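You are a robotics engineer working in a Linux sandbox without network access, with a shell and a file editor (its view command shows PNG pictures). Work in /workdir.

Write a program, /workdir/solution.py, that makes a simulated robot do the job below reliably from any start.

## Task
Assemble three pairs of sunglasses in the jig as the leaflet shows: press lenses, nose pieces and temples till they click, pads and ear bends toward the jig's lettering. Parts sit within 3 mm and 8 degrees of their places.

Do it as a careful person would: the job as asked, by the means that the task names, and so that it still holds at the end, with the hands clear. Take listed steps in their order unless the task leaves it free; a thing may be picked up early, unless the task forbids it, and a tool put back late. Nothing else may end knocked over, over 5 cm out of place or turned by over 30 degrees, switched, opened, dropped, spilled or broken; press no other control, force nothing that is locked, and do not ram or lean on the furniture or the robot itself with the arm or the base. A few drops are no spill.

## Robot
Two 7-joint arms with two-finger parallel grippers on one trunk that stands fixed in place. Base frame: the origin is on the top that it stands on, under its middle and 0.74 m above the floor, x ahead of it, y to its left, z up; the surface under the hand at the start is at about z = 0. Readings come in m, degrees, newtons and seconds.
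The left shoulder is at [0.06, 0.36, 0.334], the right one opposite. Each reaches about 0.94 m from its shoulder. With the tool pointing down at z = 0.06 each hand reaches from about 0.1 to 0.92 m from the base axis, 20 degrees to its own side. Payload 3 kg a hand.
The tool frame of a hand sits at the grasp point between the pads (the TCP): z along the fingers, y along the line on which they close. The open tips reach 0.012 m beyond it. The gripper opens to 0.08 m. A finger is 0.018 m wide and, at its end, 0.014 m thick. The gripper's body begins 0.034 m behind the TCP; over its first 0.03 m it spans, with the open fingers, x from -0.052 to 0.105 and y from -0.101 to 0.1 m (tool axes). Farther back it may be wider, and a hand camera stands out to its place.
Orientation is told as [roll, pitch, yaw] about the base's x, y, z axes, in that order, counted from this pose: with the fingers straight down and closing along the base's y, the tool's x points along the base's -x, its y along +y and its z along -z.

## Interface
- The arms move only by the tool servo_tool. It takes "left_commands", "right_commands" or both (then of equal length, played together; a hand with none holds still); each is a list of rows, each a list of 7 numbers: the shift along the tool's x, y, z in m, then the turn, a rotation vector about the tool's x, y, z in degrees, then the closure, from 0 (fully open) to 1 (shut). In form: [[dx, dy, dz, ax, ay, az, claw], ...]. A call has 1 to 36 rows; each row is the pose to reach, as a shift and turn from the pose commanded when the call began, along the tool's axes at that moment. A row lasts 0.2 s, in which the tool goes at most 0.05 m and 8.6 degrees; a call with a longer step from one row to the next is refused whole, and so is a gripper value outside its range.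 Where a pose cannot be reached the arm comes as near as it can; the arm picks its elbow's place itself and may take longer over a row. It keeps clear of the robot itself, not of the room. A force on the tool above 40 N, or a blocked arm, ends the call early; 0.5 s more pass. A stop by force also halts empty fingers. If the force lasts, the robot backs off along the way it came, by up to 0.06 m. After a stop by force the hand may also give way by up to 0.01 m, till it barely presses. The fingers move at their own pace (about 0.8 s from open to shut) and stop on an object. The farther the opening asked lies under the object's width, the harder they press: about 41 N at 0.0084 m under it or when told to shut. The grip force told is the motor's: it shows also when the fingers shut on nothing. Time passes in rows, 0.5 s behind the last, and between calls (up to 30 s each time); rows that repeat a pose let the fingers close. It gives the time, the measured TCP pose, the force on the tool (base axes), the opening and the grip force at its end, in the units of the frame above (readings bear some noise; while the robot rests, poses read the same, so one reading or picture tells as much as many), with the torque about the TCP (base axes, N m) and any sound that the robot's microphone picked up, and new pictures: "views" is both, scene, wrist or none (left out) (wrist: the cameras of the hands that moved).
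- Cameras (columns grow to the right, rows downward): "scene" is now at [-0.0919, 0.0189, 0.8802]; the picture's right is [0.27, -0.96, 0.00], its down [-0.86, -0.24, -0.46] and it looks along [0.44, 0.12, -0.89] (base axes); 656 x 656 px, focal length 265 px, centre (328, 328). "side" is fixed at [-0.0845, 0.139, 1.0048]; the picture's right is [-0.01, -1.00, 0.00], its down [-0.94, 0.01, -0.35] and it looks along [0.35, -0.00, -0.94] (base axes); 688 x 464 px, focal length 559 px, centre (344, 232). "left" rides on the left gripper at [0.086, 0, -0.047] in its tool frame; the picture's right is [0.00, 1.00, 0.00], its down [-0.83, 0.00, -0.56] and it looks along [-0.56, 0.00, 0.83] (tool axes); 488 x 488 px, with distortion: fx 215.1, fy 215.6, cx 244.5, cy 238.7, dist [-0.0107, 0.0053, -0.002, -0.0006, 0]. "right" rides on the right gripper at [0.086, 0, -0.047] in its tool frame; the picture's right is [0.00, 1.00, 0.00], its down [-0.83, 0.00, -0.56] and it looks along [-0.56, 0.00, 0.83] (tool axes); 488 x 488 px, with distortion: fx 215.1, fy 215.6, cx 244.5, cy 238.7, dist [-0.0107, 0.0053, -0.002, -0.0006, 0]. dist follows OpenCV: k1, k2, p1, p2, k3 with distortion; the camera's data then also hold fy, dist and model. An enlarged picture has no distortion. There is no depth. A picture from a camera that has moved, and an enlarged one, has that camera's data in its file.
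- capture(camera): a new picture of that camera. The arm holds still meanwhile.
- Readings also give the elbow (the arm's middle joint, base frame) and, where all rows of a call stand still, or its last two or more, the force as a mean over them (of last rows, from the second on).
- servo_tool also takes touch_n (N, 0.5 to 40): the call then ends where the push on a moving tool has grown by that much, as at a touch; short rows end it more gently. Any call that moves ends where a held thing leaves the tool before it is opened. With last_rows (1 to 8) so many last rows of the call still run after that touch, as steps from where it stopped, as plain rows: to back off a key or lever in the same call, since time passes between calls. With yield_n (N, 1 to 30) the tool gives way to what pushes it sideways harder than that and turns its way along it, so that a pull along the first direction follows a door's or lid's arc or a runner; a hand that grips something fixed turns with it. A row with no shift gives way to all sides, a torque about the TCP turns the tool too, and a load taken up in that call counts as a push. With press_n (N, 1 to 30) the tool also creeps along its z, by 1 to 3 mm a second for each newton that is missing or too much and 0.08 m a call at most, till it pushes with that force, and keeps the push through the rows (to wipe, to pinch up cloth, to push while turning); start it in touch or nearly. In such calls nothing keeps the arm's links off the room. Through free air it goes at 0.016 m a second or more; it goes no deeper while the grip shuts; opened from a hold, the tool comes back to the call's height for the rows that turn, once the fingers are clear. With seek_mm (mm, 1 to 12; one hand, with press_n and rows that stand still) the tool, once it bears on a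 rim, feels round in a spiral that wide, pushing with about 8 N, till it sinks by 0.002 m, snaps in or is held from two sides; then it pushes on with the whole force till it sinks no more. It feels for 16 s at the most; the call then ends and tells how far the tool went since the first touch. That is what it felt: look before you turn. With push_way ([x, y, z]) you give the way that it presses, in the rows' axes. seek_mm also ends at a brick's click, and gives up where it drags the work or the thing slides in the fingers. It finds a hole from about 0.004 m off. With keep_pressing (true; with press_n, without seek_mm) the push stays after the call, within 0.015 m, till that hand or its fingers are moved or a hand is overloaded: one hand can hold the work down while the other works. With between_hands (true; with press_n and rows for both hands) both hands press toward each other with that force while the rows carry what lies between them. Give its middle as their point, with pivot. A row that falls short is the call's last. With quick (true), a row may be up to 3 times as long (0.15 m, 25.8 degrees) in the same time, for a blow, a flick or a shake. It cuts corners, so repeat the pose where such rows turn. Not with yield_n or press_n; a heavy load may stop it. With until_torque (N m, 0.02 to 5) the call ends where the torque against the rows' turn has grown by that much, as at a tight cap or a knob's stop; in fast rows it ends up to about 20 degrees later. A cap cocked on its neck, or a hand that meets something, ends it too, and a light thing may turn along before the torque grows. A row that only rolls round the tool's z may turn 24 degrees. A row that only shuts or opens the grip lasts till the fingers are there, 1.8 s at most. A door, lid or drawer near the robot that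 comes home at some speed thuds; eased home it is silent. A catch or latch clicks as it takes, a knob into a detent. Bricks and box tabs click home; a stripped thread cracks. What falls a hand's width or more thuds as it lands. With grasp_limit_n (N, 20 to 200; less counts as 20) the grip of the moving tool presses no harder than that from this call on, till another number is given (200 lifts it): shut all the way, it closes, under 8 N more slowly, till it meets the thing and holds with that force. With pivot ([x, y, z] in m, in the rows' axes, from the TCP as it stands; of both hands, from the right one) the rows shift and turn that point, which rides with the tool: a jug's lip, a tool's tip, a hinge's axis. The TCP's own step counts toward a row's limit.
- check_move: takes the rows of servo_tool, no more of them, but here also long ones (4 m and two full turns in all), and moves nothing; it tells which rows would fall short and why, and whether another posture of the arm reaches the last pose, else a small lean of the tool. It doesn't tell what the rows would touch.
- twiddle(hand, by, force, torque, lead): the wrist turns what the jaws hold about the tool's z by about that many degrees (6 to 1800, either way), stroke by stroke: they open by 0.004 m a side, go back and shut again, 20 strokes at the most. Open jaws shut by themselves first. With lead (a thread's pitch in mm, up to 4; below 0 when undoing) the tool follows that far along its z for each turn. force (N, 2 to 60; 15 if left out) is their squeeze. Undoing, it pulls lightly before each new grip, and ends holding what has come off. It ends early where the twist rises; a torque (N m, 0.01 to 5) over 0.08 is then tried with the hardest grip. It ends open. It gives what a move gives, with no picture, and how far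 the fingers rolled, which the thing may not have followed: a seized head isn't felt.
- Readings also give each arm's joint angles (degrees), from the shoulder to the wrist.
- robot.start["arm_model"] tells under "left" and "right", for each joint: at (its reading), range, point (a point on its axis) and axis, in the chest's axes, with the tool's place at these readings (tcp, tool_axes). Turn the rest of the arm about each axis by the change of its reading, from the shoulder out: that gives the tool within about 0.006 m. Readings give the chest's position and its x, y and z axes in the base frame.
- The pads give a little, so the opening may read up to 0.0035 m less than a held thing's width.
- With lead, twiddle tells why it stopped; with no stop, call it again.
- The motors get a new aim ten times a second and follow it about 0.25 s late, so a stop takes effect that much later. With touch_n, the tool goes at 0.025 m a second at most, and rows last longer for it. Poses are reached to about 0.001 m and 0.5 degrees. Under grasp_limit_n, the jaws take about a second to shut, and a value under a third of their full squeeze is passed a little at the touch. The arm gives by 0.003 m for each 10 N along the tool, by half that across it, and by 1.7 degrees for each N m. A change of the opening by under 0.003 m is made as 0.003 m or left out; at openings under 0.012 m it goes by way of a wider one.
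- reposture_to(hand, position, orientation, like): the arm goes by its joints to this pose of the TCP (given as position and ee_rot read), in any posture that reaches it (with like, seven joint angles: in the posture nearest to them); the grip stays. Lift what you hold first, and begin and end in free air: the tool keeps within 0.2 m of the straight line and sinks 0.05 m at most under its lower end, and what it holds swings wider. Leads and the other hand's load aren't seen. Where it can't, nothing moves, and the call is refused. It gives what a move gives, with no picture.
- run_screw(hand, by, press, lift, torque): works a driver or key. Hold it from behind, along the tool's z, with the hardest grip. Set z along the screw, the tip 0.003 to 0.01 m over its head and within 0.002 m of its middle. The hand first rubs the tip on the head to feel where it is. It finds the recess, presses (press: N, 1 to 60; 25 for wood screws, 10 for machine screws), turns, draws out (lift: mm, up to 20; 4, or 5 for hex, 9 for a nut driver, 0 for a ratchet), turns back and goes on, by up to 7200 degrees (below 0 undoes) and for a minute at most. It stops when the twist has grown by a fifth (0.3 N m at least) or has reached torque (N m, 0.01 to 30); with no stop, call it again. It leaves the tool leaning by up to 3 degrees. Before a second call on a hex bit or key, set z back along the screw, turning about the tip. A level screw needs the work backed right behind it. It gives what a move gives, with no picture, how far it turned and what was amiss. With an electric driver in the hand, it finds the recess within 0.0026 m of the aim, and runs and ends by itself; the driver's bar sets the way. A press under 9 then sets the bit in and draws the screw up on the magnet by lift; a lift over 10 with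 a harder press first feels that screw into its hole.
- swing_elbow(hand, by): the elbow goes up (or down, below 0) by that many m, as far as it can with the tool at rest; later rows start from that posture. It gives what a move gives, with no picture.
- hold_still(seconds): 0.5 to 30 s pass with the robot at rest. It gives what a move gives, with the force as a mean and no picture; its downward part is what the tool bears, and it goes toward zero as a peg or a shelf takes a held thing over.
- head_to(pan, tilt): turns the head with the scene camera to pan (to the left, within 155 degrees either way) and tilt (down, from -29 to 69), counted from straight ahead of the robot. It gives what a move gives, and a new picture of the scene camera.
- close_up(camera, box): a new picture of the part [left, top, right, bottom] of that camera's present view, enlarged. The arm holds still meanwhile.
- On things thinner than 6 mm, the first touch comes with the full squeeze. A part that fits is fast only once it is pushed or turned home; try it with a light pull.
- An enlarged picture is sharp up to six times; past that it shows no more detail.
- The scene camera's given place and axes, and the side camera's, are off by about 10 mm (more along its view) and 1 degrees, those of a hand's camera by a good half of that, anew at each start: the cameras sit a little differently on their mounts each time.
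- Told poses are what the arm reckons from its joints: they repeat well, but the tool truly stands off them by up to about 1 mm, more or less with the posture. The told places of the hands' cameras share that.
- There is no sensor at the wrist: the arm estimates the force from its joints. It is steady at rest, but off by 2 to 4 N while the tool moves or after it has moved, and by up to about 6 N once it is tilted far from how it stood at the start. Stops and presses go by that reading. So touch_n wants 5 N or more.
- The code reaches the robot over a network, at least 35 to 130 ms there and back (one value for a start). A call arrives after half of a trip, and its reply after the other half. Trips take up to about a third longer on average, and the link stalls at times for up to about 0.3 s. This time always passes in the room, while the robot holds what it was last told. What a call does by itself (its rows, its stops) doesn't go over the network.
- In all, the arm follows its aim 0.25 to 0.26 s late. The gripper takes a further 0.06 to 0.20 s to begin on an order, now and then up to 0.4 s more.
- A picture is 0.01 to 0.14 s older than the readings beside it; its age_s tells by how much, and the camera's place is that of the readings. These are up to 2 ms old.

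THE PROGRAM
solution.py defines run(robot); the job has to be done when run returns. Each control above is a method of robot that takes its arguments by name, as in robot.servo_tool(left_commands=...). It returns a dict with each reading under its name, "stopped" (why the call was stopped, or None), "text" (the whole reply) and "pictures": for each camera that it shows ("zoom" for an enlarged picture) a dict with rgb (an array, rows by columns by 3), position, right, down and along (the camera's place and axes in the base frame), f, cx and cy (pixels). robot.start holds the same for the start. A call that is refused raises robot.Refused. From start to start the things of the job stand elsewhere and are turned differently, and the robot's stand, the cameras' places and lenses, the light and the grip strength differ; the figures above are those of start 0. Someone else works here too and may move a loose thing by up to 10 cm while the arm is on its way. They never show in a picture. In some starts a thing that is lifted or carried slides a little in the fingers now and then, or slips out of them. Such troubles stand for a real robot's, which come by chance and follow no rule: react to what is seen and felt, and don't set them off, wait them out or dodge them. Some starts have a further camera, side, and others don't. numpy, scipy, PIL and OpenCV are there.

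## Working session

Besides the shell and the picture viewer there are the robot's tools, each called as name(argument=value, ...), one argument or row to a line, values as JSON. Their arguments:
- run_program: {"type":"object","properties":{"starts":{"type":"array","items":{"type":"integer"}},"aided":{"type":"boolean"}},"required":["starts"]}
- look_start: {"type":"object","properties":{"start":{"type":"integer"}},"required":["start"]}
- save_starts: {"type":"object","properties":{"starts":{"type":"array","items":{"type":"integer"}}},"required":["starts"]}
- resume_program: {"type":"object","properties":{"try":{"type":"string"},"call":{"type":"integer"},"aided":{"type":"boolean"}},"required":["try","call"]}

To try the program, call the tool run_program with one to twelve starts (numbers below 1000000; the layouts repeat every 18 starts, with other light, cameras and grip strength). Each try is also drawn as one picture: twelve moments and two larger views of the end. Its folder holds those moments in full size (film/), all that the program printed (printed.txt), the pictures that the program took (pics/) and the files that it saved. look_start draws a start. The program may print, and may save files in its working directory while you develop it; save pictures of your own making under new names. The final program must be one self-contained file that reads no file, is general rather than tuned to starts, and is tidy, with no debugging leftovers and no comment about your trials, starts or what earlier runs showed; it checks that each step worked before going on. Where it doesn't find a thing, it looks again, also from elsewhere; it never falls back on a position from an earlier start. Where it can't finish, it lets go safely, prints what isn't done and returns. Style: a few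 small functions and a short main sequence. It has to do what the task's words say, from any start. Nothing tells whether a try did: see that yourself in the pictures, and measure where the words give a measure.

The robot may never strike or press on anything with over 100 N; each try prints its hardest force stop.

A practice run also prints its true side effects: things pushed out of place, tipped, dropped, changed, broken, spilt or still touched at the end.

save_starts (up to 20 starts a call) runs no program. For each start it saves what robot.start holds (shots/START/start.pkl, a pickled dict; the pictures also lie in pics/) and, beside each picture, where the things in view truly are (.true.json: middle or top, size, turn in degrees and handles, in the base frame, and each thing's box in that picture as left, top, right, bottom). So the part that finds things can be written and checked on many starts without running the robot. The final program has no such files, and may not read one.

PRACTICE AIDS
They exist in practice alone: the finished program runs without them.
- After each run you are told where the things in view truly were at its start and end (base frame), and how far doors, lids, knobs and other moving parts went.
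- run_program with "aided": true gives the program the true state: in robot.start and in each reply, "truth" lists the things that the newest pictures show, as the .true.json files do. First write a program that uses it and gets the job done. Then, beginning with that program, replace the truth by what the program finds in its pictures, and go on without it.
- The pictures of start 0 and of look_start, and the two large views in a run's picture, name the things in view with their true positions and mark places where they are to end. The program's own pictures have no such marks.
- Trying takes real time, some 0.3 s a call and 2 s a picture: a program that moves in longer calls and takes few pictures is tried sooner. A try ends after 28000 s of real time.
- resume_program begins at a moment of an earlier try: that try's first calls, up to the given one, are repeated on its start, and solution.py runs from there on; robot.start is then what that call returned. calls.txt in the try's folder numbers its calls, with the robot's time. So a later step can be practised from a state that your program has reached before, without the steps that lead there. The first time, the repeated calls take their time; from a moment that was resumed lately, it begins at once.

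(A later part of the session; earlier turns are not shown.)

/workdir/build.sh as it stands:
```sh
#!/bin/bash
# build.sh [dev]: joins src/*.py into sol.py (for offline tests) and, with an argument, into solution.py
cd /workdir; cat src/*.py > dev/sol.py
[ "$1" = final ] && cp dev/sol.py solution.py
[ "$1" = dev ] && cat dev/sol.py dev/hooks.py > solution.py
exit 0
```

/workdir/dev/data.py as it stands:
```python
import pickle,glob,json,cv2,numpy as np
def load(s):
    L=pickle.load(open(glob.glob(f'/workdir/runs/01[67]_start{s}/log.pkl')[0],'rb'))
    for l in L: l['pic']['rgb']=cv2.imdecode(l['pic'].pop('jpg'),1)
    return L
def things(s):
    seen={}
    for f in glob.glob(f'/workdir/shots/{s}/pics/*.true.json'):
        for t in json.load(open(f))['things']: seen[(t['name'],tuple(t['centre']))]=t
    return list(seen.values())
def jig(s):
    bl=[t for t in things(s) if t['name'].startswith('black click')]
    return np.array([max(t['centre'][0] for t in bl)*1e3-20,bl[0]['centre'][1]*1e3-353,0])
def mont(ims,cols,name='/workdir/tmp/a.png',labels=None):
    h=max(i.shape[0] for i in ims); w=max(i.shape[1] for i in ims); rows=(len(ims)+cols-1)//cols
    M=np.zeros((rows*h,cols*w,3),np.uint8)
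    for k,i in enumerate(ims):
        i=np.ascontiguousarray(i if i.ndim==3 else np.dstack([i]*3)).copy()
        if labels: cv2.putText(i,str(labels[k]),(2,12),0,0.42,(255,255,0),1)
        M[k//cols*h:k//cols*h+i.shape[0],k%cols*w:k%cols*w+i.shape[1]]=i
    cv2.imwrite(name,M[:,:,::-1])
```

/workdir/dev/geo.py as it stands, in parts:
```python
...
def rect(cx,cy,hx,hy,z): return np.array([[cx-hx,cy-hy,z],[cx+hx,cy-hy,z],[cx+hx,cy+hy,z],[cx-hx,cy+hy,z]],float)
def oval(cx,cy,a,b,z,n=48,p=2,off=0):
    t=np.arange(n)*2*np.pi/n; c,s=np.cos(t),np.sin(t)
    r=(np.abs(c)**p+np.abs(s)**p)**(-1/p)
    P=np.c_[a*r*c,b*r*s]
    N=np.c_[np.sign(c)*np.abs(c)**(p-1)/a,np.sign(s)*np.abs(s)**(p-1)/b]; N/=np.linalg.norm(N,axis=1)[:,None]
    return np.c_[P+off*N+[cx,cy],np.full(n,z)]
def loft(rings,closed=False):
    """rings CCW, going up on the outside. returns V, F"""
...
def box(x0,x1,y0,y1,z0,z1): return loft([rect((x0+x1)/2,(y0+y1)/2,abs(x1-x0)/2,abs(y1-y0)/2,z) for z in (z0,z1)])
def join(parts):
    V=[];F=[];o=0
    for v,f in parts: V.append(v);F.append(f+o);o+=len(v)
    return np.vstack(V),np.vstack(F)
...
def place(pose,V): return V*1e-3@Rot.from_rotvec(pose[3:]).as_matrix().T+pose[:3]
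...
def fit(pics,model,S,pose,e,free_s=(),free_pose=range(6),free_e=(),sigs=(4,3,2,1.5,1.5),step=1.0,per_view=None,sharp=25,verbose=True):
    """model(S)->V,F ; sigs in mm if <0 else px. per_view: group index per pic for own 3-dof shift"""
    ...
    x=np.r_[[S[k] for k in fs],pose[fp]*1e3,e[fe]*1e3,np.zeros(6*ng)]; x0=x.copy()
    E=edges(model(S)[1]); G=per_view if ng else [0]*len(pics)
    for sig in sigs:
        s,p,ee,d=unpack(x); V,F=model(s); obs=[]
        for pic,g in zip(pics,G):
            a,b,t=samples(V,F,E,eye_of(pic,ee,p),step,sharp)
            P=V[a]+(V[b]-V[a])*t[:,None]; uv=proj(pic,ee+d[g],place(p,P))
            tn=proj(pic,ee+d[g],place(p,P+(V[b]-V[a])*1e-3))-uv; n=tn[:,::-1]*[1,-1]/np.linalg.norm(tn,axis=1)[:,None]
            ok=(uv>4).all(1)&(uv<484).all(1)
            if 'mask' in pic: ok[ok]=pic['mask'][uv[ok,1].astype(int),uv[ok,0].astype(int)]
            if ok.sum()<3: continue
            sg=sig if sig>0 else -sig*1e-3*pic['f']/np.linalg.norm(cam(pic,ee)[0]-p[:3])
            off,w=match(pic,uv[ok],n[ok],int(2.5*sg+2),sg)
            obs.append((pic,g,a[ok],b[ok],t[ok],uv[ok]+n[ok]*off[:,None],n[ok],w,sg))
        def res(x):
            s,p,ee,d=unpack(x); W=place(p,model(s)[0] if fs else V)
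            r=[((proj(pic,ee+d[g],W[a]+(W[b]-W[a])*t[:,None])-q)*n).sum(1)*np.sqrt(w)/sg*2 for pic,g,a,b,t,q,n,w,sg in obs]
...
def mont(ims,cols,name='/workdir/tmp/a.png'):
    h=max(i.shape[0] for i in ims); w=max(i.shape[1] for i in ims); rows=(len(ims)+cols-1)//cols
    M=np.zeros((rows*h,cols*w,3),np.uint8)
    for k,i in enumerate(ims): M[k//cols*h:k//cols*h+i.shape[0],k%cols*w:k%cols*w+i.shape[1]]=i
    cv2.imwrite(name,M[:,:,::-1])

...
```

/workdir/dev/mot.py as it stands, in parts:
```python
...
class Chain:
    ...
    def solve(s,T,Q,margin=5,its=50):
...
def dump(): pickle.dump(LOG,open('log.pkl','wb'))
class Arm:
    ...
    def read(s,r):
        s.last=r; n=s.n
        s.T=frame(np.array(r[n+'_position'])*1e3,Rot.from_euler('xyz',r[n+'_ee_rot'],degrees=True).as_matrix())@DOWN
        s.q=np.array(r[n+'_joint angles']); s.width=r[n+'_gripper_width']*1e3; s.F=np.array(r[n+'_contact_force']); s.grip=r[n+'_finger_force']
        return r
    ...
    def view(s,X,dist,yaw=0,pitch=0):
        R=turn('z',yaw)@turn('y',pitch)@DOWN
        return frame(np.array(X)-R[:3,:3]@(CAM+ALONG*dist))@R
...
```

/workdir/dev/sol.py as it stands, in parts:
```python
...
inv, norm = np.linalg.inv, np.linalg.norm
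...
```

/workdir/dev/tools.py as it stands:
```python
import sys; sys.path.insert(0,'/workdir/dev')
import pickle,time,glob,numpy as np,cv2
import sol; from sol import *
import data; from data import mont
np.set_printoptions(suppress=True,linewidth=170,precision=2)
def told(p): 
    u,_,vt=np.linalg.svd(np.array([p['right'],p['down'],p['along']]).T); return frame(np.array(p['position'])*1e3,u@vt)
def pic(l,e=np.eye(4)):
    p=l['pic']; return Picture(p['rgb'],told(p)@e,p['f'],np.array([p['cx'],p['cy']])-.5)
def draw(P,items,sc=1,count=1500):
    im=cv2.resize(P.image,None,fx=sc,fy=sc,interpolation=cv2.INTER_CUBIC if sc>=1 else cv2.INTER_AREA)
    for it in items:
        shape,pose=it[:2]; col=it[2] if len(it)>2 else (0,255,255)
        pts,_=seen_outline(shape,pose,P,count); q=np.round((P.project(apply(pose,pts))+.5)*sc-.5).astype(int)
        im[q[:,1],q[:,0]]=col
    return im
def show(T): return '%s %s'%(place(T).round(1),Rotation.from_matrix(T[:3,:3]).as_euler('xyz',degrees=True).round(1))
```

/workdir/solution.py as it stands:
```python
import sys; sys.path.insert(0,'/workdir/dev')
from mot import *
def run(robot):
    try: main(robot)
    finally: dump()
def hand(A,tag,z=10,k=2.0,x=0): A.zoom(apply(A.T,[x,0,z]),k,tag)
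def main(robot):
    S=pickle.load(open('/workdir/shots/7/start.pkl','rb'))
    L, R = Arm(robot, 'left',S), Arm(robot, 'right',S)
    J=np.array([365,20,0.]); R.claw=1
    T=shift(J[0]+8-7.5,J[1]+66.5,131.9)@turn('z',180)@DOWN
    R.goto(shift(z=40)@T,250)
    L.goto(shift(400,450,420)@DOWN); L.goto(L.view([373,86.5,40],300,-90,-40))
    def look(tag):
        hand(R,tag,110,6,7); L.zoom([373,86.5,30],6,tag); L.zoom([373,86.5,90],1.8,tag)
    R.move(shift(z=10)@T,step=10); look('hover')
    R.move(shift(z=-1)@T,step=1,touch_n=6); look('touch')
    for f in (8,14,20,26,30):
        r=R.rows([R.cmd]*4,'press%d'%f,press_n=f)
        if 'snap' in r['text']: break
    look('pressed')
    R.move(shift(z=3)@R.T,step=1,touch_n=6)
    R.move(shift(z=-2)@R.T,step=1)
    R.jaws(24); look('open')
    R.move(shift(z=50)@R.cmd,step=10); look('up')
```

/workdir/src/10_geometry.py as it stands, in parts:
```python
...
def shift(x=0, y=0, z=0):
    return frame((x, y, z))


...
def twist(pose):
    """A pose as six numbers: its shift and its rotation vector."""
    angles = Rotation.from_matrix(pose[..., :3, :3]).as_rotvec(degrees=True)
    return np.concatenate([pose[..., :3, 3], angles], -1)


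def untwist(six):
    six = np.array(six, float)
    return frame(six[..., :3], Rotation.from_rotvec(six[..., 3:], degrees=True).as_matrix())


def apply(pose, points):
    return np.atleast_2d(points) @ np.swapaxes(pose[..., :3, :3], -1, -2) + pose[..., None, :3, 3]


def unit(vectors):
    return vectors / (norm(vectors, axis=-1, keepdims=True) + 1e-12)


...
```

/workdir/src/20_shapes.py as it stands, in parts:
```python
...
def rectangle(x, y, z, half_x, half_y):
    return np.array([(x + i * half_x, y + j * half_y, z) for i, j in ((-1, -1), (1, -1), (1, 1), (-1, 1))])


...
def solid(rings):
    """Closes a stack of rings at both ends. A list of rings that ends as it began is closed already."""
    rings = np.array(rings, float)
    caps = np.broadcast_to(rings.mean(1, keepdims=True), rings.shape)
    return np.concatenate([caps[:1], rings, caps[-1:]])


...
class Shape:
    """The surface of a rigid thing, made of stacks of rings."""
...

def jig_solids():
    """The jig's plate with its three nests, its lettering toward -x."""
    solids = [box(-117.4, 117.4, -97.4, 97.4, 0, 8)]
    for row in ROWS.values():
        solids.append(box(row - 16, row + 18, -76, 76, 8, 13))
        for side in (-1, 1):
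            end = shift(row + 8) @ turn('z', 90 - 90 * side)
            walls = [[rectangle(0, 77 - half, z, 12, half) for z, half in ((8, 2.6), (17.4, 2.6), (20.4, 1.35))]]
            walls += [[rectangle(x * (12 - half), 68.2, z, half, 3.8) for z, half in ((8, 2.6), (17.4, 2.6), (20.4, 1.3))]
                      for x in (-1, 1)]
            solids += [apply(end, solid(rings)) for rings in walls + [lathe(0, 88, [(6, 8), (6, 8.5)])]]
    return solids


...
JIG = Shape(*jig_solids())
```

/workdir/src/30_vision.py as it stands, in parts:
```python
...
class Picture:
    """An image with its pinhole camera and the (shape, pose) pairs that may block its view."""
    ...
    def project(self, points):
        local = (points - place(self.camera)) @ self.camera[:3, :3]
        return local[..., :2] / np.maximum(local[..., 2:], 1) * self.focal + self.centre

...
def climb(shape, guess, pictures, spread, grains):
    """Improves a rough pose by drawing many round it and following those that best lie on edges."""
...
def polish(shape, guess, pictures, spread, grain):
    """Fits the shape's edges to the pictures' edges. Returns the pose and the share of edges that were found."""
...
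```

View /workdir/tmp/a.png

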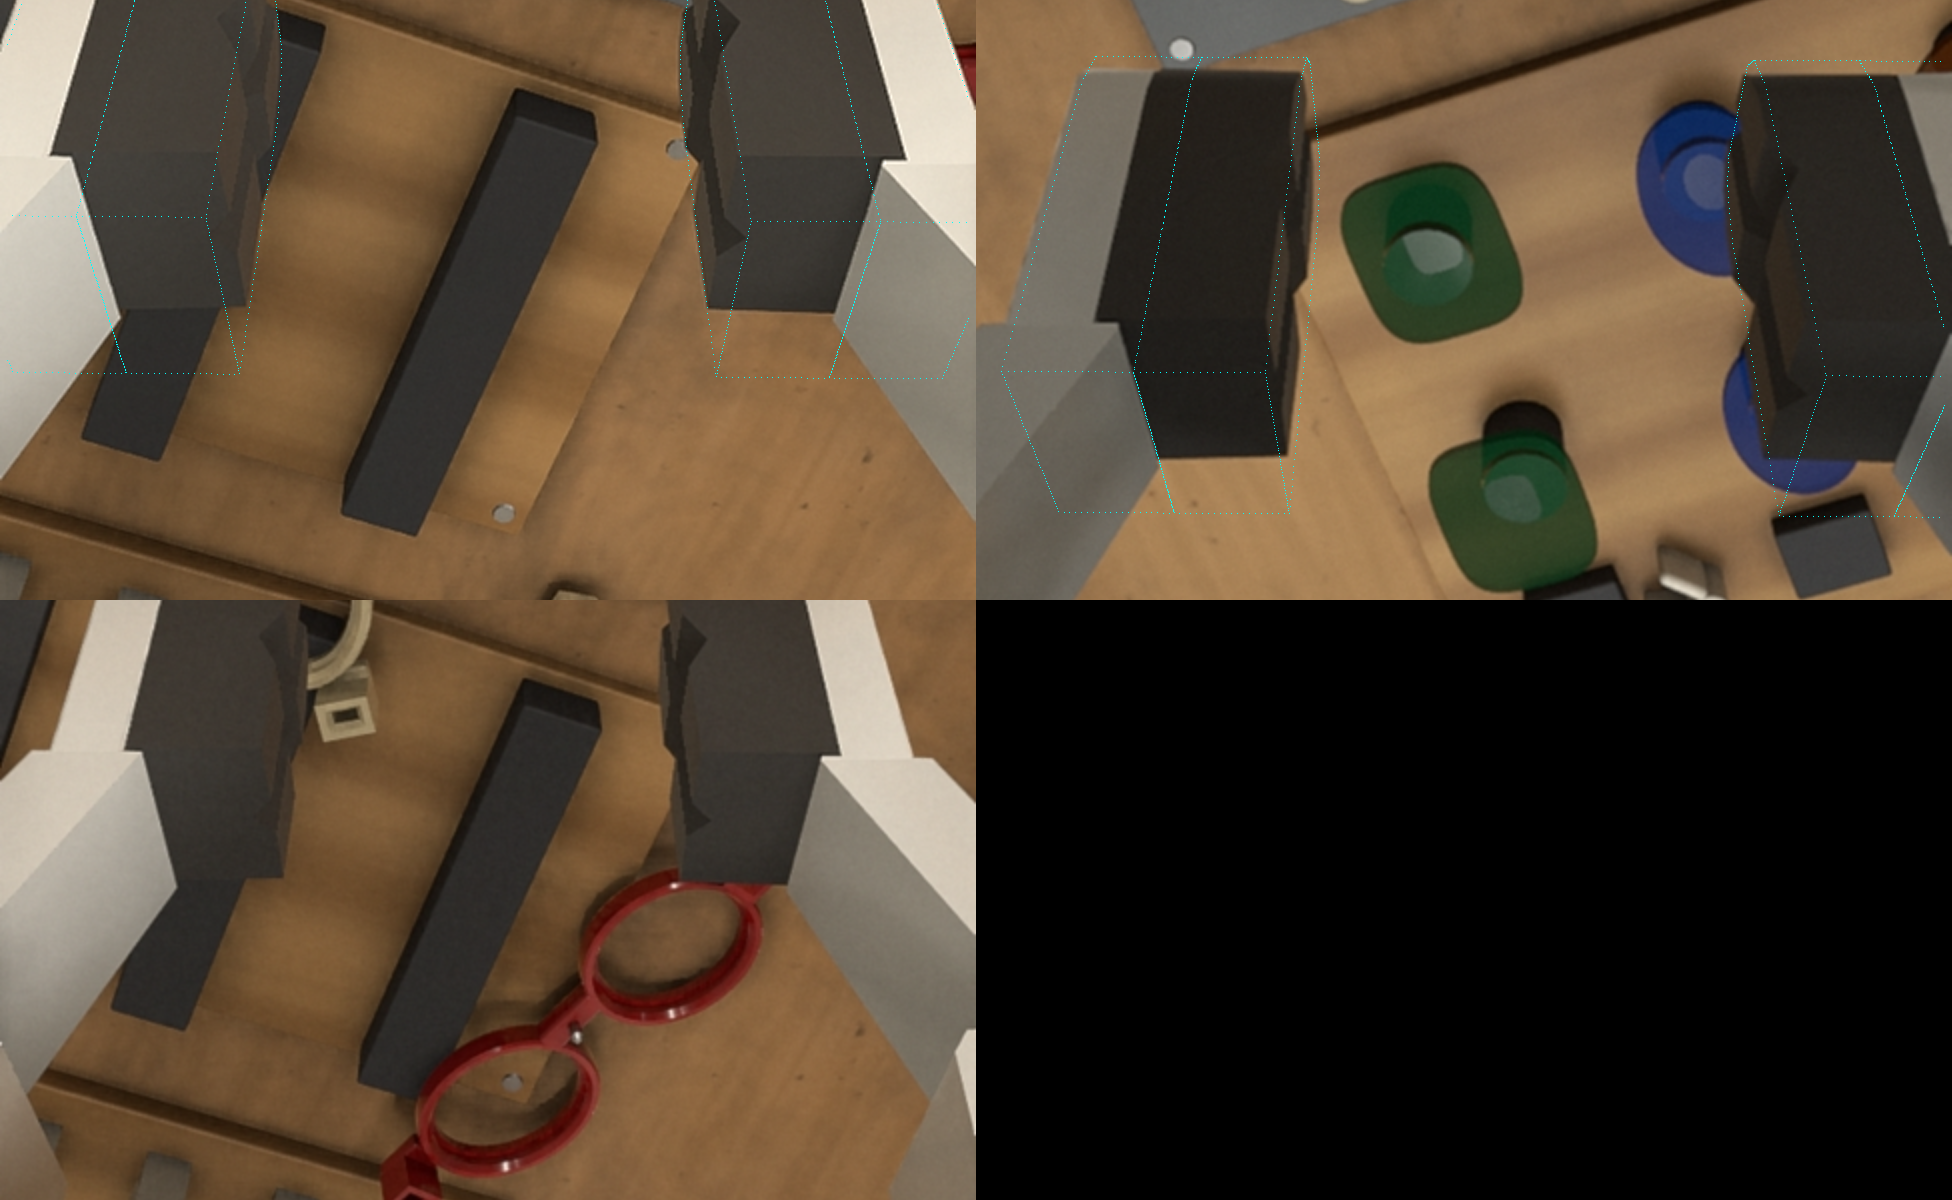

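```bash
cd /workdir; cat > tmp/c3.py <<'E'
import sys; sys.path.insert(0,'dev')
from tools import *
import geo
E=pickle.load(open('tmp/E.pkl','rb'))
FP=[]
for s in range(18):
    D=data.load(s)
    for h in('right','left'):
        l=[l for l in D if l['hand']==h and l['tag']=='finger'][0]
        P=pic(l,untwist(E[s,h][:6])); P.camera=inv(l['T'])@P.camera; FP.append((s,h,P,l['last'][h+'_gripper_width']*1e3,inv(l['T'])@told(l['pic'])))
pickle.dump(FP,open('tmp/FP.pkl','wb'))
print(np.array([f[3] for f in FP]))
def model(S):
    g=type('o',(),S); out=[]
    for s in(-1,1):
        for y0,y1,z0 in ((g.a,g.b,g.z0),(g.b,g.c,g.z0)):
            out.append(geo.loft([geo.rect(0,s*(15+(y0+y1)/2),h,(y1-y0)/2,z) for z,h in [(z0,g.h),(g.z1,g.h),(g.z2,g.h2),(12,g.h3)]]))
    return geo.join(out)
S=dict(a=0,b=8.7,c=14,z0=-6,h=8.8,z1=8.2,z2=11,h2=7.5,h3=5.5)
pics=[dict(rgb=P.image,f=P.focal,cx=P.centre[0]+.5,cy=P.centre[1]+.5,position=place(P.camera)*1e-3,right=P.camera[:3,0],down=P.camera[:3,1],along=P.camera[:3,2]) for s,h,P,w,_ in FP if abs(E[s,h][8])<.35][:20]
import io,contextlib
with contextlib.redirect_stdout(io.StringIO()): S,p,e,d=geo.fit(pics,model,S,np.zeros(6),np.zeros(6),free_s=S,free_pose=(),sigs=(-1,-.8,-.6,-.4,-.3,-.2,-.2),step=1,per_view=list(range(len(pics))),sharp=38)
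print({k:round(float(v),2) for k,v in S.items()}); print(d.mean(0)*1e3,d.std(0)*1e3)
mont([geo.draw(pics[i],d[i],np.zeros(6),*model(S),sc=2,step=.2,sharp=38)[50:650] for i in (3,7)],2)
E
python tmp/c3.py
```

```text
[29.6 30.3 29.5 29.5 29.9 30.2 29.9 30.2 30.1 29.8 30.4 30.2 29.9 30.  30.  30.  29.6 29.6 30.1 29.8 29.8 30.2 30.2 30.4 30.1 29.8 30.2 30.  30.  29.7 29.6
 30.  30.4 30.  30.  30.4]
{'a': 0.28, 'b': 8.72, 'c': 13.61, 'z0': -5.36, 'h': 10.71, 'z1': 7.32, 'z2': 9.12, 'h2': 8.26, 'h3': 4.12}
[ 0.24  0.39 -0.15 -0.27 -0.04  0.13] [0.39 0.53 0.5  0.55 1.07 1.2 ]
```

View /workdir/tmp/a.png

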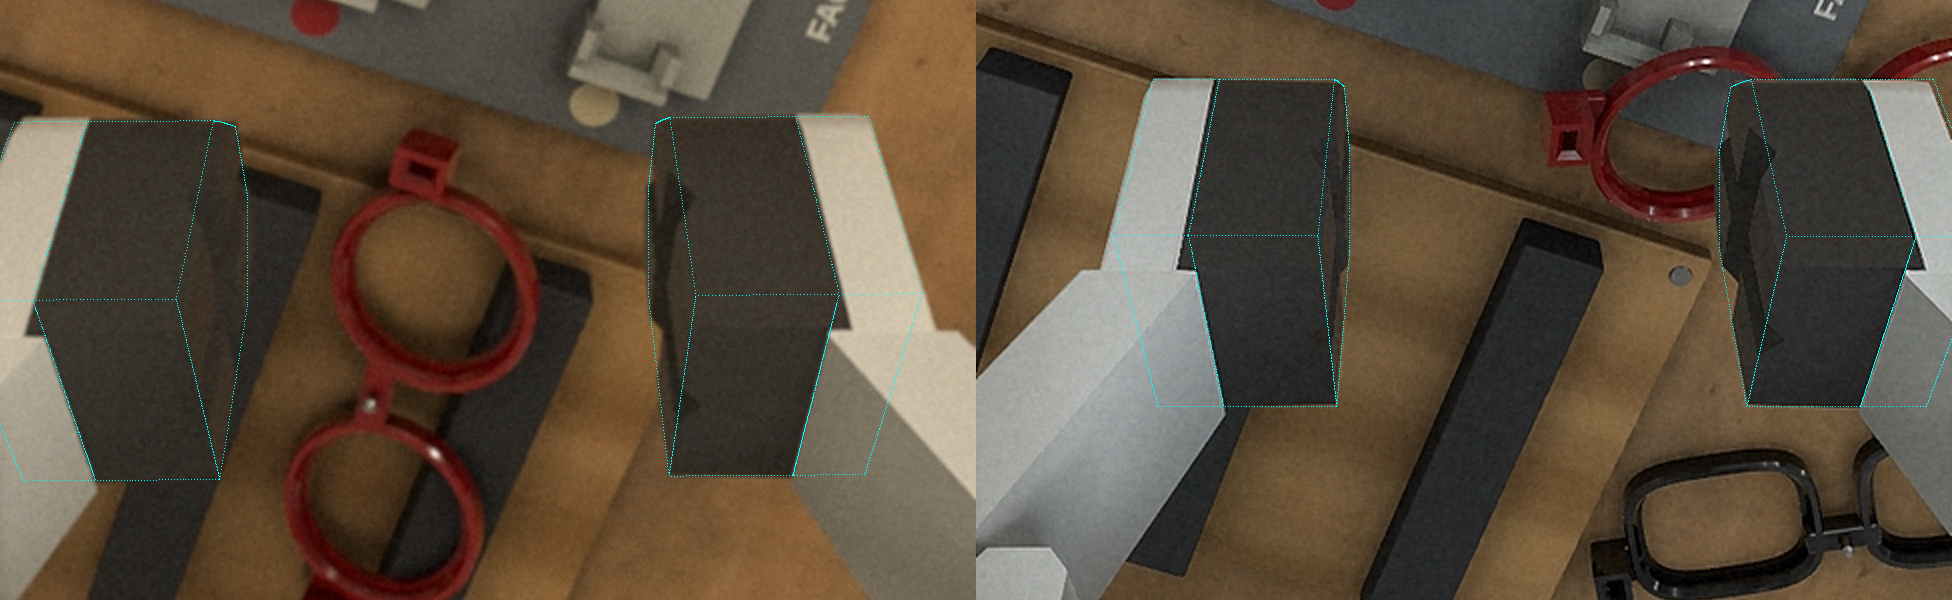

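```bash
cd /workdir; cat > tmp/c4.py <<'E'
import sys; sys.path.insert(0,'dev')
from tools import *
import geo
E=pickle.load(open('tmp/E.pkl','rb')); FP=pickle.load(open('tmp/FP.pkl','rb'))
def model(S):
    g=type('o',(),S); out=[]
    for s in(-1,1):
        for y0,y1,z0 in ((g.a,g.b,g.z0),(g.b,g.c,g.z0)):
            out.append(geo.loft([geo.rect(0,s*(15+(y0+y1)/2),h,(y1-y0)/2,z) for z,h in [(z0,g.h),(g.z1,g.h),(g.z2,g.h2),(12,5.5)]]))
        out.append(geo.loft([geo.rect(0,s*(15+(y0+y1)/2),h,(y1-y0)/2,z) for z,h,y0,y1 in [(-40,10.5,g.s2,27),(-24,g.sh,g.s2,g.s3),(g.z0,g.h,g.s0,g.s1)]]))
    return geo.join(out)
S=dict(a=0,b=8.7,c=13.6,z0=-6.5,h=8.8,z1=7.5,z2=10.3,h2=7.7,s0=7.7,s1=15,s2=15.5,s3=26,sh=10)
pics=[dict(rgb=P.image,f=P.focal,cx=P.centre[0]+.5,cy=P.centre[1]+.5,position=place(P.camera)*1e-3,right=P.camera[:3,0],down=P.camera[:3,1],along=P.camera[:3,2]) for s,h,P,w,_ in FP if abs(E[s,h][8])<.35][:20]
import io,contextlib
d=None
with contextlib.redirect_stdout(io.StringIO()):
  S,p,e,d=geo.fit(pics,model,S,np.zeros(6),np.zeros(6),free_s=['s2','s3'],free_pose=(),sigs=(-1,-.8,-.6,-.4),step=1,per_view=list(range(len(pics))),sharp=38)
  S,p,e,d=geo.fit(pics,model,S,np.zeros(6),np.zeros(6),free_s=[k for k in S if k not in('h','sh')],free_pose=(),sigs=(-.7,-.6,-.5,-.4,-.3,-.2,-.2),step=1,per_view=list(range(len(pics))),sharp=38)
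print({k:round(float(v),2) for k,v in S.items()}); print(d.mean(0)*1e3,d.std(0)*1e3)
mont([geo.draw(pics[i],d[i],np.zeros(6),*model(S),sc=1.5,step=.2,sharp=38)[50:700] for i in (3,7)],2)
E
python tmp/c4.py
```

```text
{'a': 0.11, 'b': 9.6, 'c': 14.56, 'z0': -5.43, 'h': 8.8, 'z1': 8.74, 'z2': 10.57, 'h2': 7.95, 's0': 8.36, 's1': 15.7, 's2': 17.83, 's3': 26.67, 'sh': 10.0}
[ 0.26 -0.52 -0.14 -0.    0.08  0.59] [0.41 0.53 0.54 0.47 0.62 1.36]
```

View /workdir/tmp/a.png

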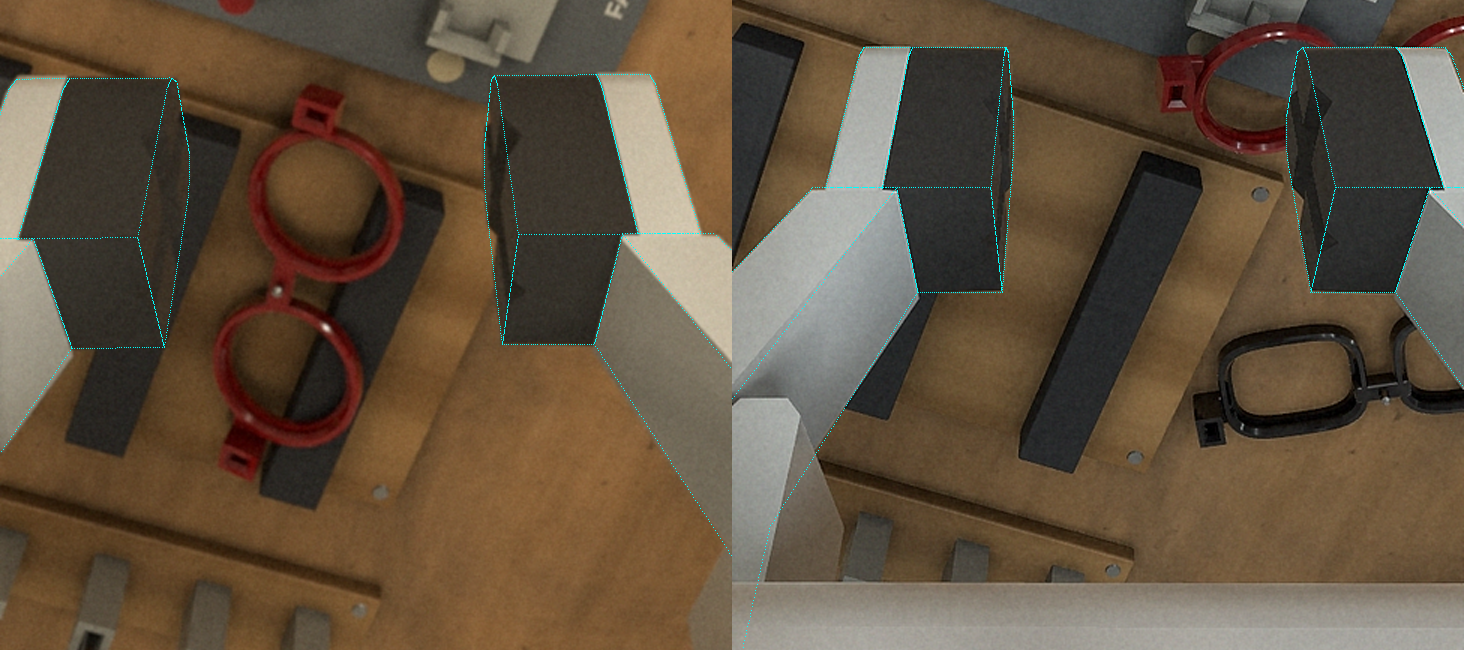

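```bash
cd /workdir; python - <<'E'
s=open('src/20_shapes.py').read()
s=s.replace('''def jig_solids():''','''def finger_solids(opening):
    """Both fingers in the tool frame: pad, backing and shank."""
    tip = [(-5.5, 8.8), (8.7, 8.8), (10.6, 7.9), (12, 5.5)]
    sections = [[(z, half, inner, outer) for z, half in tip] for inner, outer in ((0, 9.5), (9.5, 14.5))]
    sections.append([(-37, 10.5, 17.8, 27), (-24, 10, 17.8, 26.7), (-5.5, 8.8, 8.4, 15.7)])
    return [solid([rectangle(0, side * (opening + inner + outer) / 2, z, half, (outer - inner) / 2)
                   for z, half, inner, outer in section]) for section in sections for side in (-1, 1)]


def jig_solids():''')
open('src/20_shapes.py','w').write(s)
s=open('src/30_vision.py').read()
s+='''def fit(shape, guess, pictures, spread, grain):
    """The pose near a guess that suits the pictures best, and the share of its edges that they show."""
    rough = climb(shape, guess, pictures, spread, (4 * grain, 2.5 * grain, 1.5 * grain))
    return polish(shape, rough, pictures, spread, grain)


def solve_mount(jig, jig_views, finger_view):
    """The error in a camera's told place, and the jig's pose, from (told camera, fitted pose) pairs."""
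    def gaps(view, pose, mount, marks):
        camera, seen = view
        a, b = apply(inv(camera) @ seen, marks), apply(inv(camera @ mount) @ pose, marks)
        return ((a[:, :2] / a[:, 2:] - b[:, :2] / b[:, 2:]) * a[:, 2:]).ravel()

    def residuals(x):
        mount, pose = untwist(x[:6]), jig @ untwist([*x[6:9], 0, 0, x[9]])
        pads = np.vstack([rectangle(0, 0, z, 9, 25) for z in (-5, 12)])
        return np.concatenate([*[gaps(view, pose, mount, rectangle(0, 0, 10, 110, 90)) for view in jig_views],
                               4 * gaps(finger_view, np.eye(4), mount, pads), x[:6] * np.repeat([.03, .3], 3)])

    x = least_squares(residuals, np.zeros(10), loss='soft_l1', f_scale=.4).x
    return untwist(x[:6]), jig @ untwist([*x[6:9], 0, 0, x[9]])


'''
open('src/30_vision.py','w').write(s)
E
./build.sh; cat > tmp/c5.py <<'E'
import sys; sys.path.insert(0,'dev')
from tools import *
E=pickle.load(open('tmp/E.pkl','rb')); M={}; F=Shape(*finger_solids(30)); out=[]
for s in range(18):
    D=data.load(s); J=data.jig(s); o=''
    for h in('right','left'):
        views=[]
        for l in D:
            if l['hand']==h and l['tag']=='jig':
                P=pic(l); T,q=fit(JIG,shift(*J),[P],(8,8,8,1,1,1),.8); T,q=polish(JIG,T,[P],(10,10,10,3,3,3),.55); views.append((P.camera,T))
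        l=[l for l in D if l['hand']==h and l['tag']=='finger'][0]; P=pic(l); P.camera=inv(l['T'])@P.camera
        g=P.camera@untwist(E[s,h][:6])@inv(P.camera)
        T,q=fit(F,g,[P],(1,1,1,1,1,1),.2); T,q=polish(F,T,[P],(5,5,5,2,2,2),.15)
        m,j=solve_mount(shift(*J),views,(P.camera,T)); M[s,h]=m,j
        d=twist(inv(g)@T); out.append(np.r_[d,twist(shift(*-J)@j)[[0,1,2,5]]])
        o+=' %s f%.2f %s J %s'%(h[0],q,d.round(1),twist(shift(*-J)@j)[[0,1,2,5]].round(1))
    if s%3==2: print(s,o)
print(np.mean(out,0),np.std(out,0),np.abs(out).max(0),sep='\n')
pickle.dump(M,open('tmp/M.pkl','wb'))
E
OMP_NUM_THREADS=1 python tmp/c5.py
```

```text
2  r f0.21 [-0.1  0.4  0.2 -1.  -0.5  2.2] J [0.5 0.1 1.3 4.4] l f0.15 [-1.7 -0.4  1.   0.7 -1.4 -0.3] J [  0.2   0.8 -18.2  -1.6]
5  r f0.16 [ 0.4 -1.  -2.3 -1.   1.2  1.6] J [0.4 0.2 7.  0.8] l f0.16 [-1.6  2.6  1.3  0.5  0.1 -0.8] J [ -0.1   0.6 -12.7   1.4]
8  r f0.23 [-3.4 -2.6 -0.6 -0.2  0.   4.1] J [-0.2  0.3  9.5  4.1] l f0.15 [-1.6 -0.8  0.5 -0.6 -0.9  2.1] J [-1.  -1.2  9.5  1.9]
11  r f0.22 [-1.9  0.5 -0.6 -0.2 -0.5 -2.9] J [ 0.9 -1.3 14.2 -4.7] l f0.15 [-1.8  2.5 -0.7 -0.9  0.9 -0.6] J [  0.3   0.9 -16.1  -0.4]
14  r f0.22 [-1.3 -0.5  1.3  0.   2.4  0.4] J [ 1.1 -0.3 13.  -0.9] l f0.14 [-1.7  1.3 -0.6 -0.2 -0.8 -1.7] J [-0.5 -0.3  3.2  0.1]
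17  r f0.25 [-1.2 -3.4 -2.2 -1.4 -1.7  0.7] J [0.9 0.3 5.8 2.5] l f0.14 [ 0.9 -1.   0.8 -3.   1.3 -0.2] J [  0.1  -0.4 -21.1   1.5]
[-0.91 -0.35  0.45 -0.03  0.05  0.34  0.05  0.07 -1.62 -0.12]
[2.01 1.55 1.7  1.08 1.07 1.21 0.61 0.74 9.81 2.34]
[ 8.35  3.43  4.69  3.05  2.39  4.05  1.39  1.85 21.06  6.38]
```

```bash
cd /workdir; sed -i 's/g=P.camera@untwist(E\[s,h\]\[:6\])@inv/g=P.camera@inv(untwist(E[s,h][:6]))@inv/' tmp/c5.py; OMP_NUM_THREADS=1 python tmp/c5.py
```

```text
2  r f0.57 [-1.  -0.4  0.4  0.1  0.3  0.3] J [ 0.6  0.5  0.6 -0.2] l f0.51 [ 0.7 -0.3 -0.  -0.4  0.2 -0.5] J [ 0.2  0.9  0.  -0. ]
5  r f0.53 [ 0.1 -0.2 -0.2 -0.2  0.8 -0.1] J [ 0.5  0.2 -0.3 -0. ] l f0.49 [ 0.5 -0.3 -0.4 -0.1  0.2 -0.3] J [-0.3  0.9 -0.4 -0.1]
8  r f0.55 [-1.6  0.9  0.3 -0.4  0.4  1.2] J [-0.3  0.5  0.8  0. ] l f0.65 [-1.5 -0.3  0.4 -0.2  0.3  0.3] J [-0.8 -1.   0.9 -0.1]
11  r f0.58 [-0.4  0.1 -0.9  0.1  0.2 -0. ] J [ 0.3  0.2 -0.7 -0.3] l f0.48 [ 1.  -0.3 -0.6 -0.6  0.1 -0.9] J [-0.7  0.3 -0.5 -0.2]
14  r f0.59 [-1.  -0.8 -0.5  0.1  0.3 -0.2] J [ 0.5  0.5 -0.1 -0.1] l f0.63 [-1.2 -0.9 -0.3 -0.1  0.3 -0.2] J [-0.3 -0.1  0.2  0.1]
17  r f0.57 [-0.9 -0.1 -0.1  0.2  0.6 -0.3] J [0.5 0.7 0.1 0. ] l f0.46 [ 0.6 -0.9  0.  -0.4  0.8 -0.8] J [-0.3 -0.1  0.2 -0.3]
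[-0.45 -0.22 -0.2  -0.07  0.35 -0.08  0.01  0.19 -0.01 -0.04]
[0.66 0.48 0.48 0.17 0.2  0.44 0.47 0.48 0.46 0.13]
[1.62 1.22 1.16 0.57 0.82 1.2  1.23 1.39 1.01 0.3 ]
```

```bash
cd /workdir; cat >> src/30_vision.py <<'E'
def stitch(tiles):
    """One picture from enlarged parts of the same view."""
    focal = tiles[0].focal
    boxes = [(-.5 - tile.centre, np.array(tile.image.shape[1::-1]) - .5 - tile.centre) for tile in tiles]
    corners = np.array([np.array(pair) * focal / tile.focal for pair, tile in zip(boxes, tiles)])
    centre, size = -corners[:, 0].min(0) - .5, np.ptp(corners, axis=(0, 1)).round().astype(int)
    image = np.zeros((size[1], size[0], 3), np.uint8)
    for tile in tiles:
        scale = focal / tile.focal
        mapping = np.c_[np.eye(2) * scale, centre - tile.centre * scale]
        cv2.warpAffine(tile.image, mapping, tuple(size), image, borderMode=cv2.BORDER_TRANSPARENT)
    return Picture(image, tiles[0].camera, focal, centre, tiles[0].blockers)


E
./build.sh; cat >> dev/tools.py <<'E'
def stations(s,D=None):
    M=pickle.load(open('/workdir/tmp/M.pkl','rb')); D=D or data.load(s); out=[]
    for dy in(-330,-110,110,330):
        ls=[l for l in D if l['tag']==f'tile{dy}']
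        if ls:
            P=stitch([pic(l,M[s,ls[0]['hand']][0]) for l in ls]); P.tool=ls[0]['T']; out.append(P)
    return out
def ortho(P,x0,x1,y0,y1,z,res,o=(0,0),step=20):
    gx=np.arange(x1,x0,-res)-res/2; gy=np.arange(y1,y0,-res)-res/2
    X=np.stack([*np.meshgrid(gx+o[0],gy+o[1],indexing='ij'),np.full((len(gx),len(gy)),z)],-1)
    im=cv2.remap(P.image,P.project(X).astype(np.float32),None,cv2.INTER_LINEAR); ov=im.copy()
    if not step: return im
    for x in range(int(np.ceil(x0/step))*step,int(x1)+1,step): t=int((x1-x)/res); cv2.line(ov,(0,t),(9999,t),(0,255,255)); cv2.putText(im,str(x),(0,t-1),0,.35,(255,255,255))
    for y in range(int(np.ceil(y0/step))*step,int(y1)+1,step): t=int((y1-y)/res); cv2.line(ov,(t,0),(t,9999),(0,255,255)); cv2.putText(im,str(y),(t+1,10),0,.35,(255,255,255))
    return cv2.addWeighted(im,.8,ov,.2,0)
E
cat > tmp/c6.py <<'E'
import sys; sys.path.insert(0,'dev')
from tools import *
S=stations(1); J=data.jig(1); print(S[0].image.shape)
mont([np.hstack([ortho(S[3],-150,150,100,420,6,.42,J),ortho(S[0],-150,150,-340,-100,6,.42,J)])],1)
E
python tmp/c6.py
```

```text
(1435, 1911, 3)
```

View /workdir/tmp/a.png

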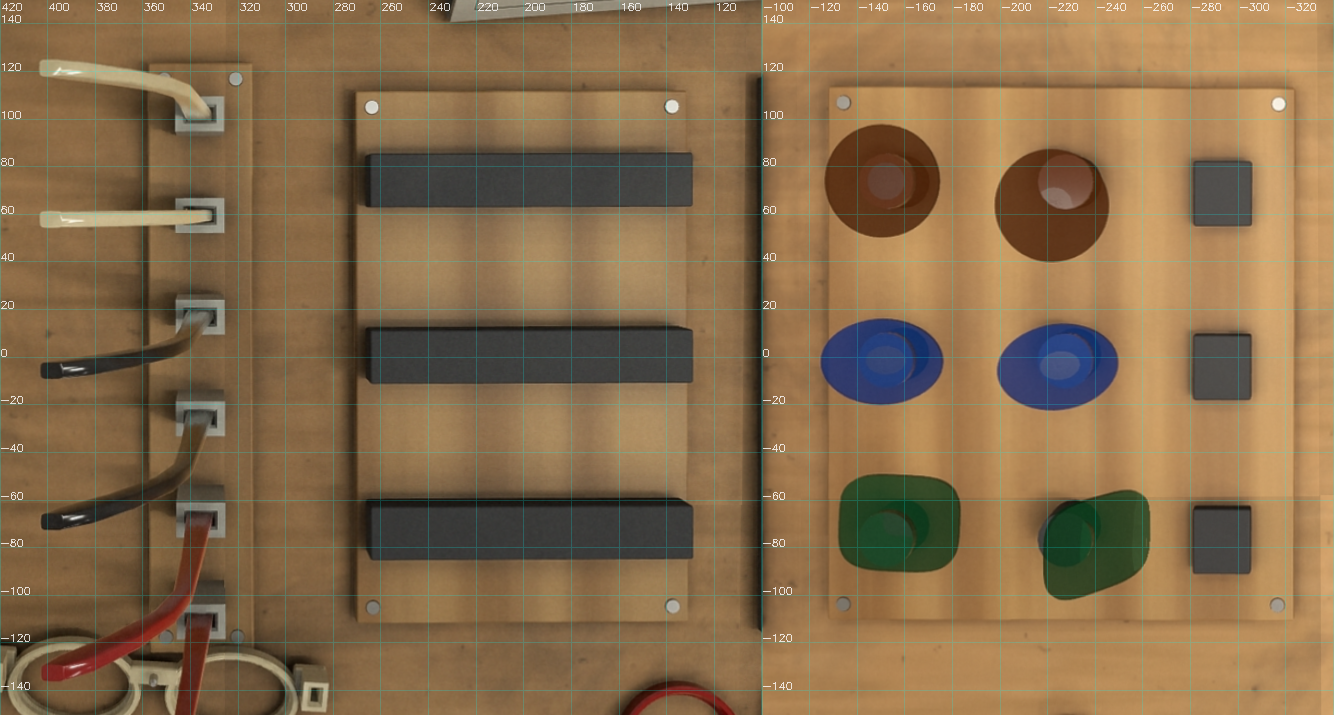

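```bash
cd /workdir; sed -i "s/ok=(uv>4).all(1)&(uv<484).all(1)/ok=(uv>4).all(1)\&(uv<np.array(pic['rgb'].shape[1::-1])-4).all(1)/" dev/geo.py; cat > tmp/c7.py <<'E'
import sys; sys.path.insert(0,'dev')
from tools import *
import geo,io,contextlib
M=pickle.load(open('tmp/M.pkl','rb'))
def old(P,J):
    C=shift(*-J)@P.camera
    return dict(rgb=P.image,f=P.focal,cx=P.centre[0]+.5,cy=P.centre[1]+.5,position=place(C)*1e-3,right=C[:3,0],down=C[:3,1],along=C[:3,2])
pics=[]
for s in(1,2,13):
    J=data.jig(s); pics+=[old(P,J) for P in stations(s)]
def model(S):
    g=type('o',(),S); P=[geo.box(-g.fx,g.fx,g.fy0,g.fy1,0,g.t),geo.box(-g.lx,g.lx,g.ly0,g.ly1,0,g.t),geo.box(-g.rx,g.rx,g.ry0,g.ry1,0,g.t)]
    for k in(-72,0,72):
        P+=[geo.box(k-g.bx,k+g.bx,g.by0,g.by1,g.t,g.bz),geo.box(k-g.kx,k+g.kx,g.ky0,g.ky1,g.t,g.kz)]
        P+=[geo.loft([geo.oval(k,y,g.pr,g.pr,z,24) for z in(g.t,g.pz)]) for y in(g.p0,g.p1)]
    for k in range(-100,101,40):
        P+=[geo.loft([geo.rect(k,g.hy,a,b,z) for a,b,z in[(g.hx,g.hw,g.t),(g.hx,g.hw,g.hz),(g.ix,g.iw,g.hz),(g.ix,g.iw,20)]])]
    return geo.join(P)
S=dict(fx=111.5,fy0=131.5,fy1=270,t=6,lx=111.5,ly0=-323,ly1=-128,rx=123,ry0=314,ry1=357,bx=11,by0=134,by1=265,bz=18,kx=13,ky0=-306,ky1=-282,kz=18,pr=11,pz=22,p0=-160,p1=-232,hy=335,hx=7,hw=9.5,hz=32,ix=3,iw=5.5)
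with contextlib.redirect_stdout(io.StringIO()):
  S,p,e,d=geo.fit(pics,model,S,np.zeros(6),np.zeros(6),free_s=S,free_pose=(),sigs=(-3,-2,-1.5,-1,-.7,-.5),step=3,per_view=list(range(len(pics))),sharp=38)
print({k:round(float(v),1) for k,v in S.items()})
D=data.load(1); ims=[]
for h in('right','left'):
    l=[l for l in D if l['hand']==h and l['tag']=='over'][0]; ims.append(pic(l,M[1,h][0]))
St=stations(1,D)
mont([cv2.resize(ims[0].image,None,fx=1.5,fy=1.5),cv2.resize(ims[1].image,None,fx=1.5,fy=1.5)],2)
E
python tmp/c7.py
```

```text
{'fx': 111.5, 'fy0': 130.3, 'fy1': 269.1, 't': 5.2, 'lx': 111.4, 'ly0': -323.1, 'ly1': -128.3, 'rx': 123.5, 'ry0': 312.8, 'ry1': 356.3, 'bx': 11.0, 'by0': 133.6, 'by1': 265.5, 'bz': 11.4, 'kx': 10.9, 'ky0': -305.6, 'ky1': -282.6, 'kz': 20.5, 'pr': 11.0, 'pz': 21.8, 'p0': -159.7, 'p1': -231.6, 'hy': 334.7, 'hx': 6.9, 'hw': 9.6, 'hz': 29.7, 'ix': 3.5, 'iw': 6.5}
```

View /workdir/tmp/a.png

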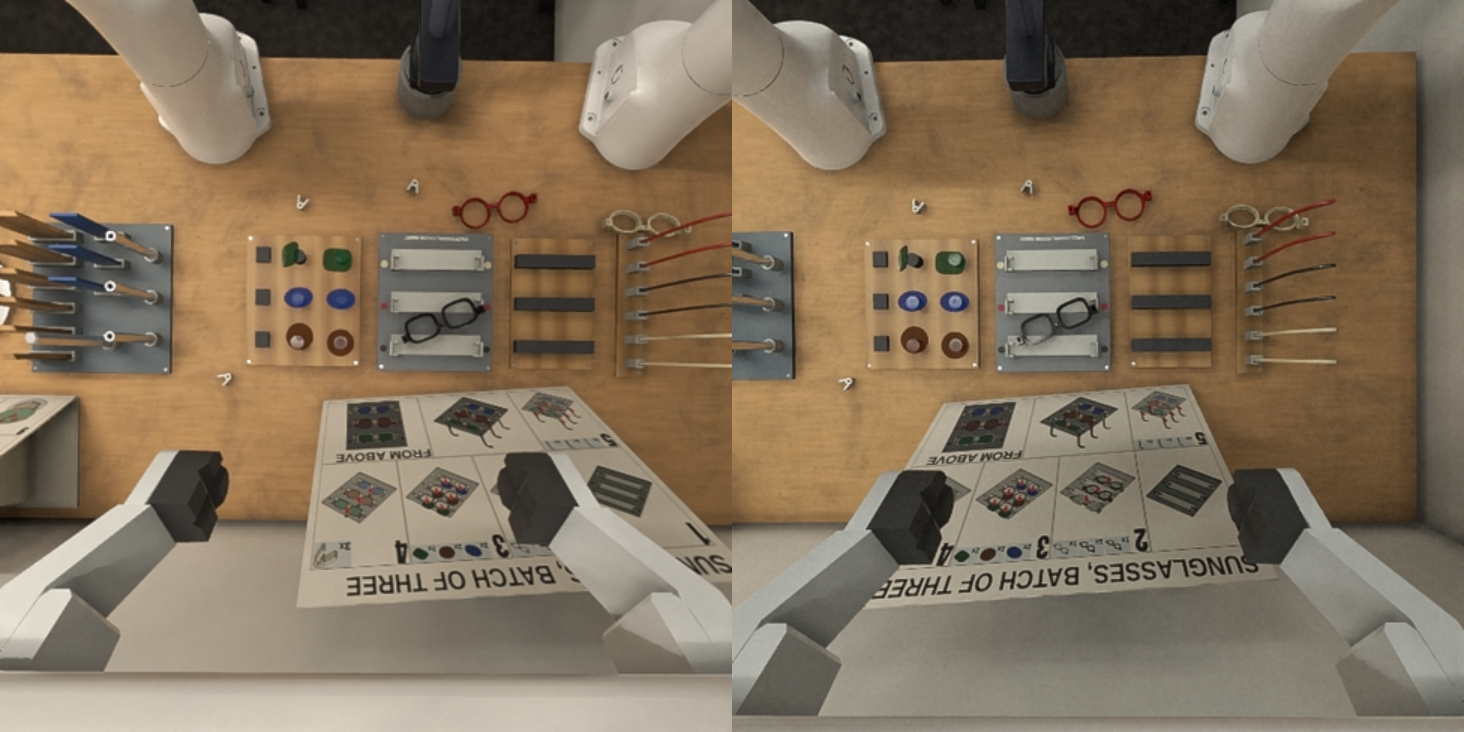

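```bash
cd /workdir; cat > tmp/c8.py <<'E'
import sys; sys.path.insert(0,'dev')
from tools import *
M=pickle.load(open('tmp/M.pkl','rb')); OV={}
for s in range(18):
    D=data.load(s); OV[s]=[pic([l for l in D if l['hand']==h and l['tag']=='over'][0],M[s,h][0]) for h in('right','left')]
pickle.dump(OV,open('tmp/OV.pkl','wb'))
def ray(P,uv): return unit(P.camera[:3,:3]@np.r_[(np.array(uv)/1.5-P.centre)/P.focal,1])
def tri(a,b):
    A=np.zeros((3,3));c=np.zeros(3)
    for P,uv in zip(OV[1],(a,b)): d=ray(P,uv); m=np.eye(3)-np.outer(d,d); A+=m; c+=m@place(P.camera)
    return np.linalg.solve(A,c)-data.jig(1)
a,b,c=tri((323,401),(216,403)),tri((571,387),(459,384)),tri((297,607),(134,609)); print(a,b,c,norm(b-a),norm(c-a))
print('pin',tri((110,236),(110,236))*0)
ims=[]
for s in range(18):
    J=data.jig(s); P=OV[s][0 if J[1]<100 else 1]; ims.append(ortho(P,100,420,-620,720,0,4,J,0))
    ims[-1][:,180]=255; ims[-1][65]=255; ims[-1][:,180+115]=255
mont(ims,4,labels=range(18))
E
python tmp/c8.py
```

```text
[ 178.44 -193.02  -25.29] [144.53 239.9    0.88] [ 389.74 -195.08  180.34] 435.0355163401753 294.84365299582464
pin [-0. -0. -0.]
```

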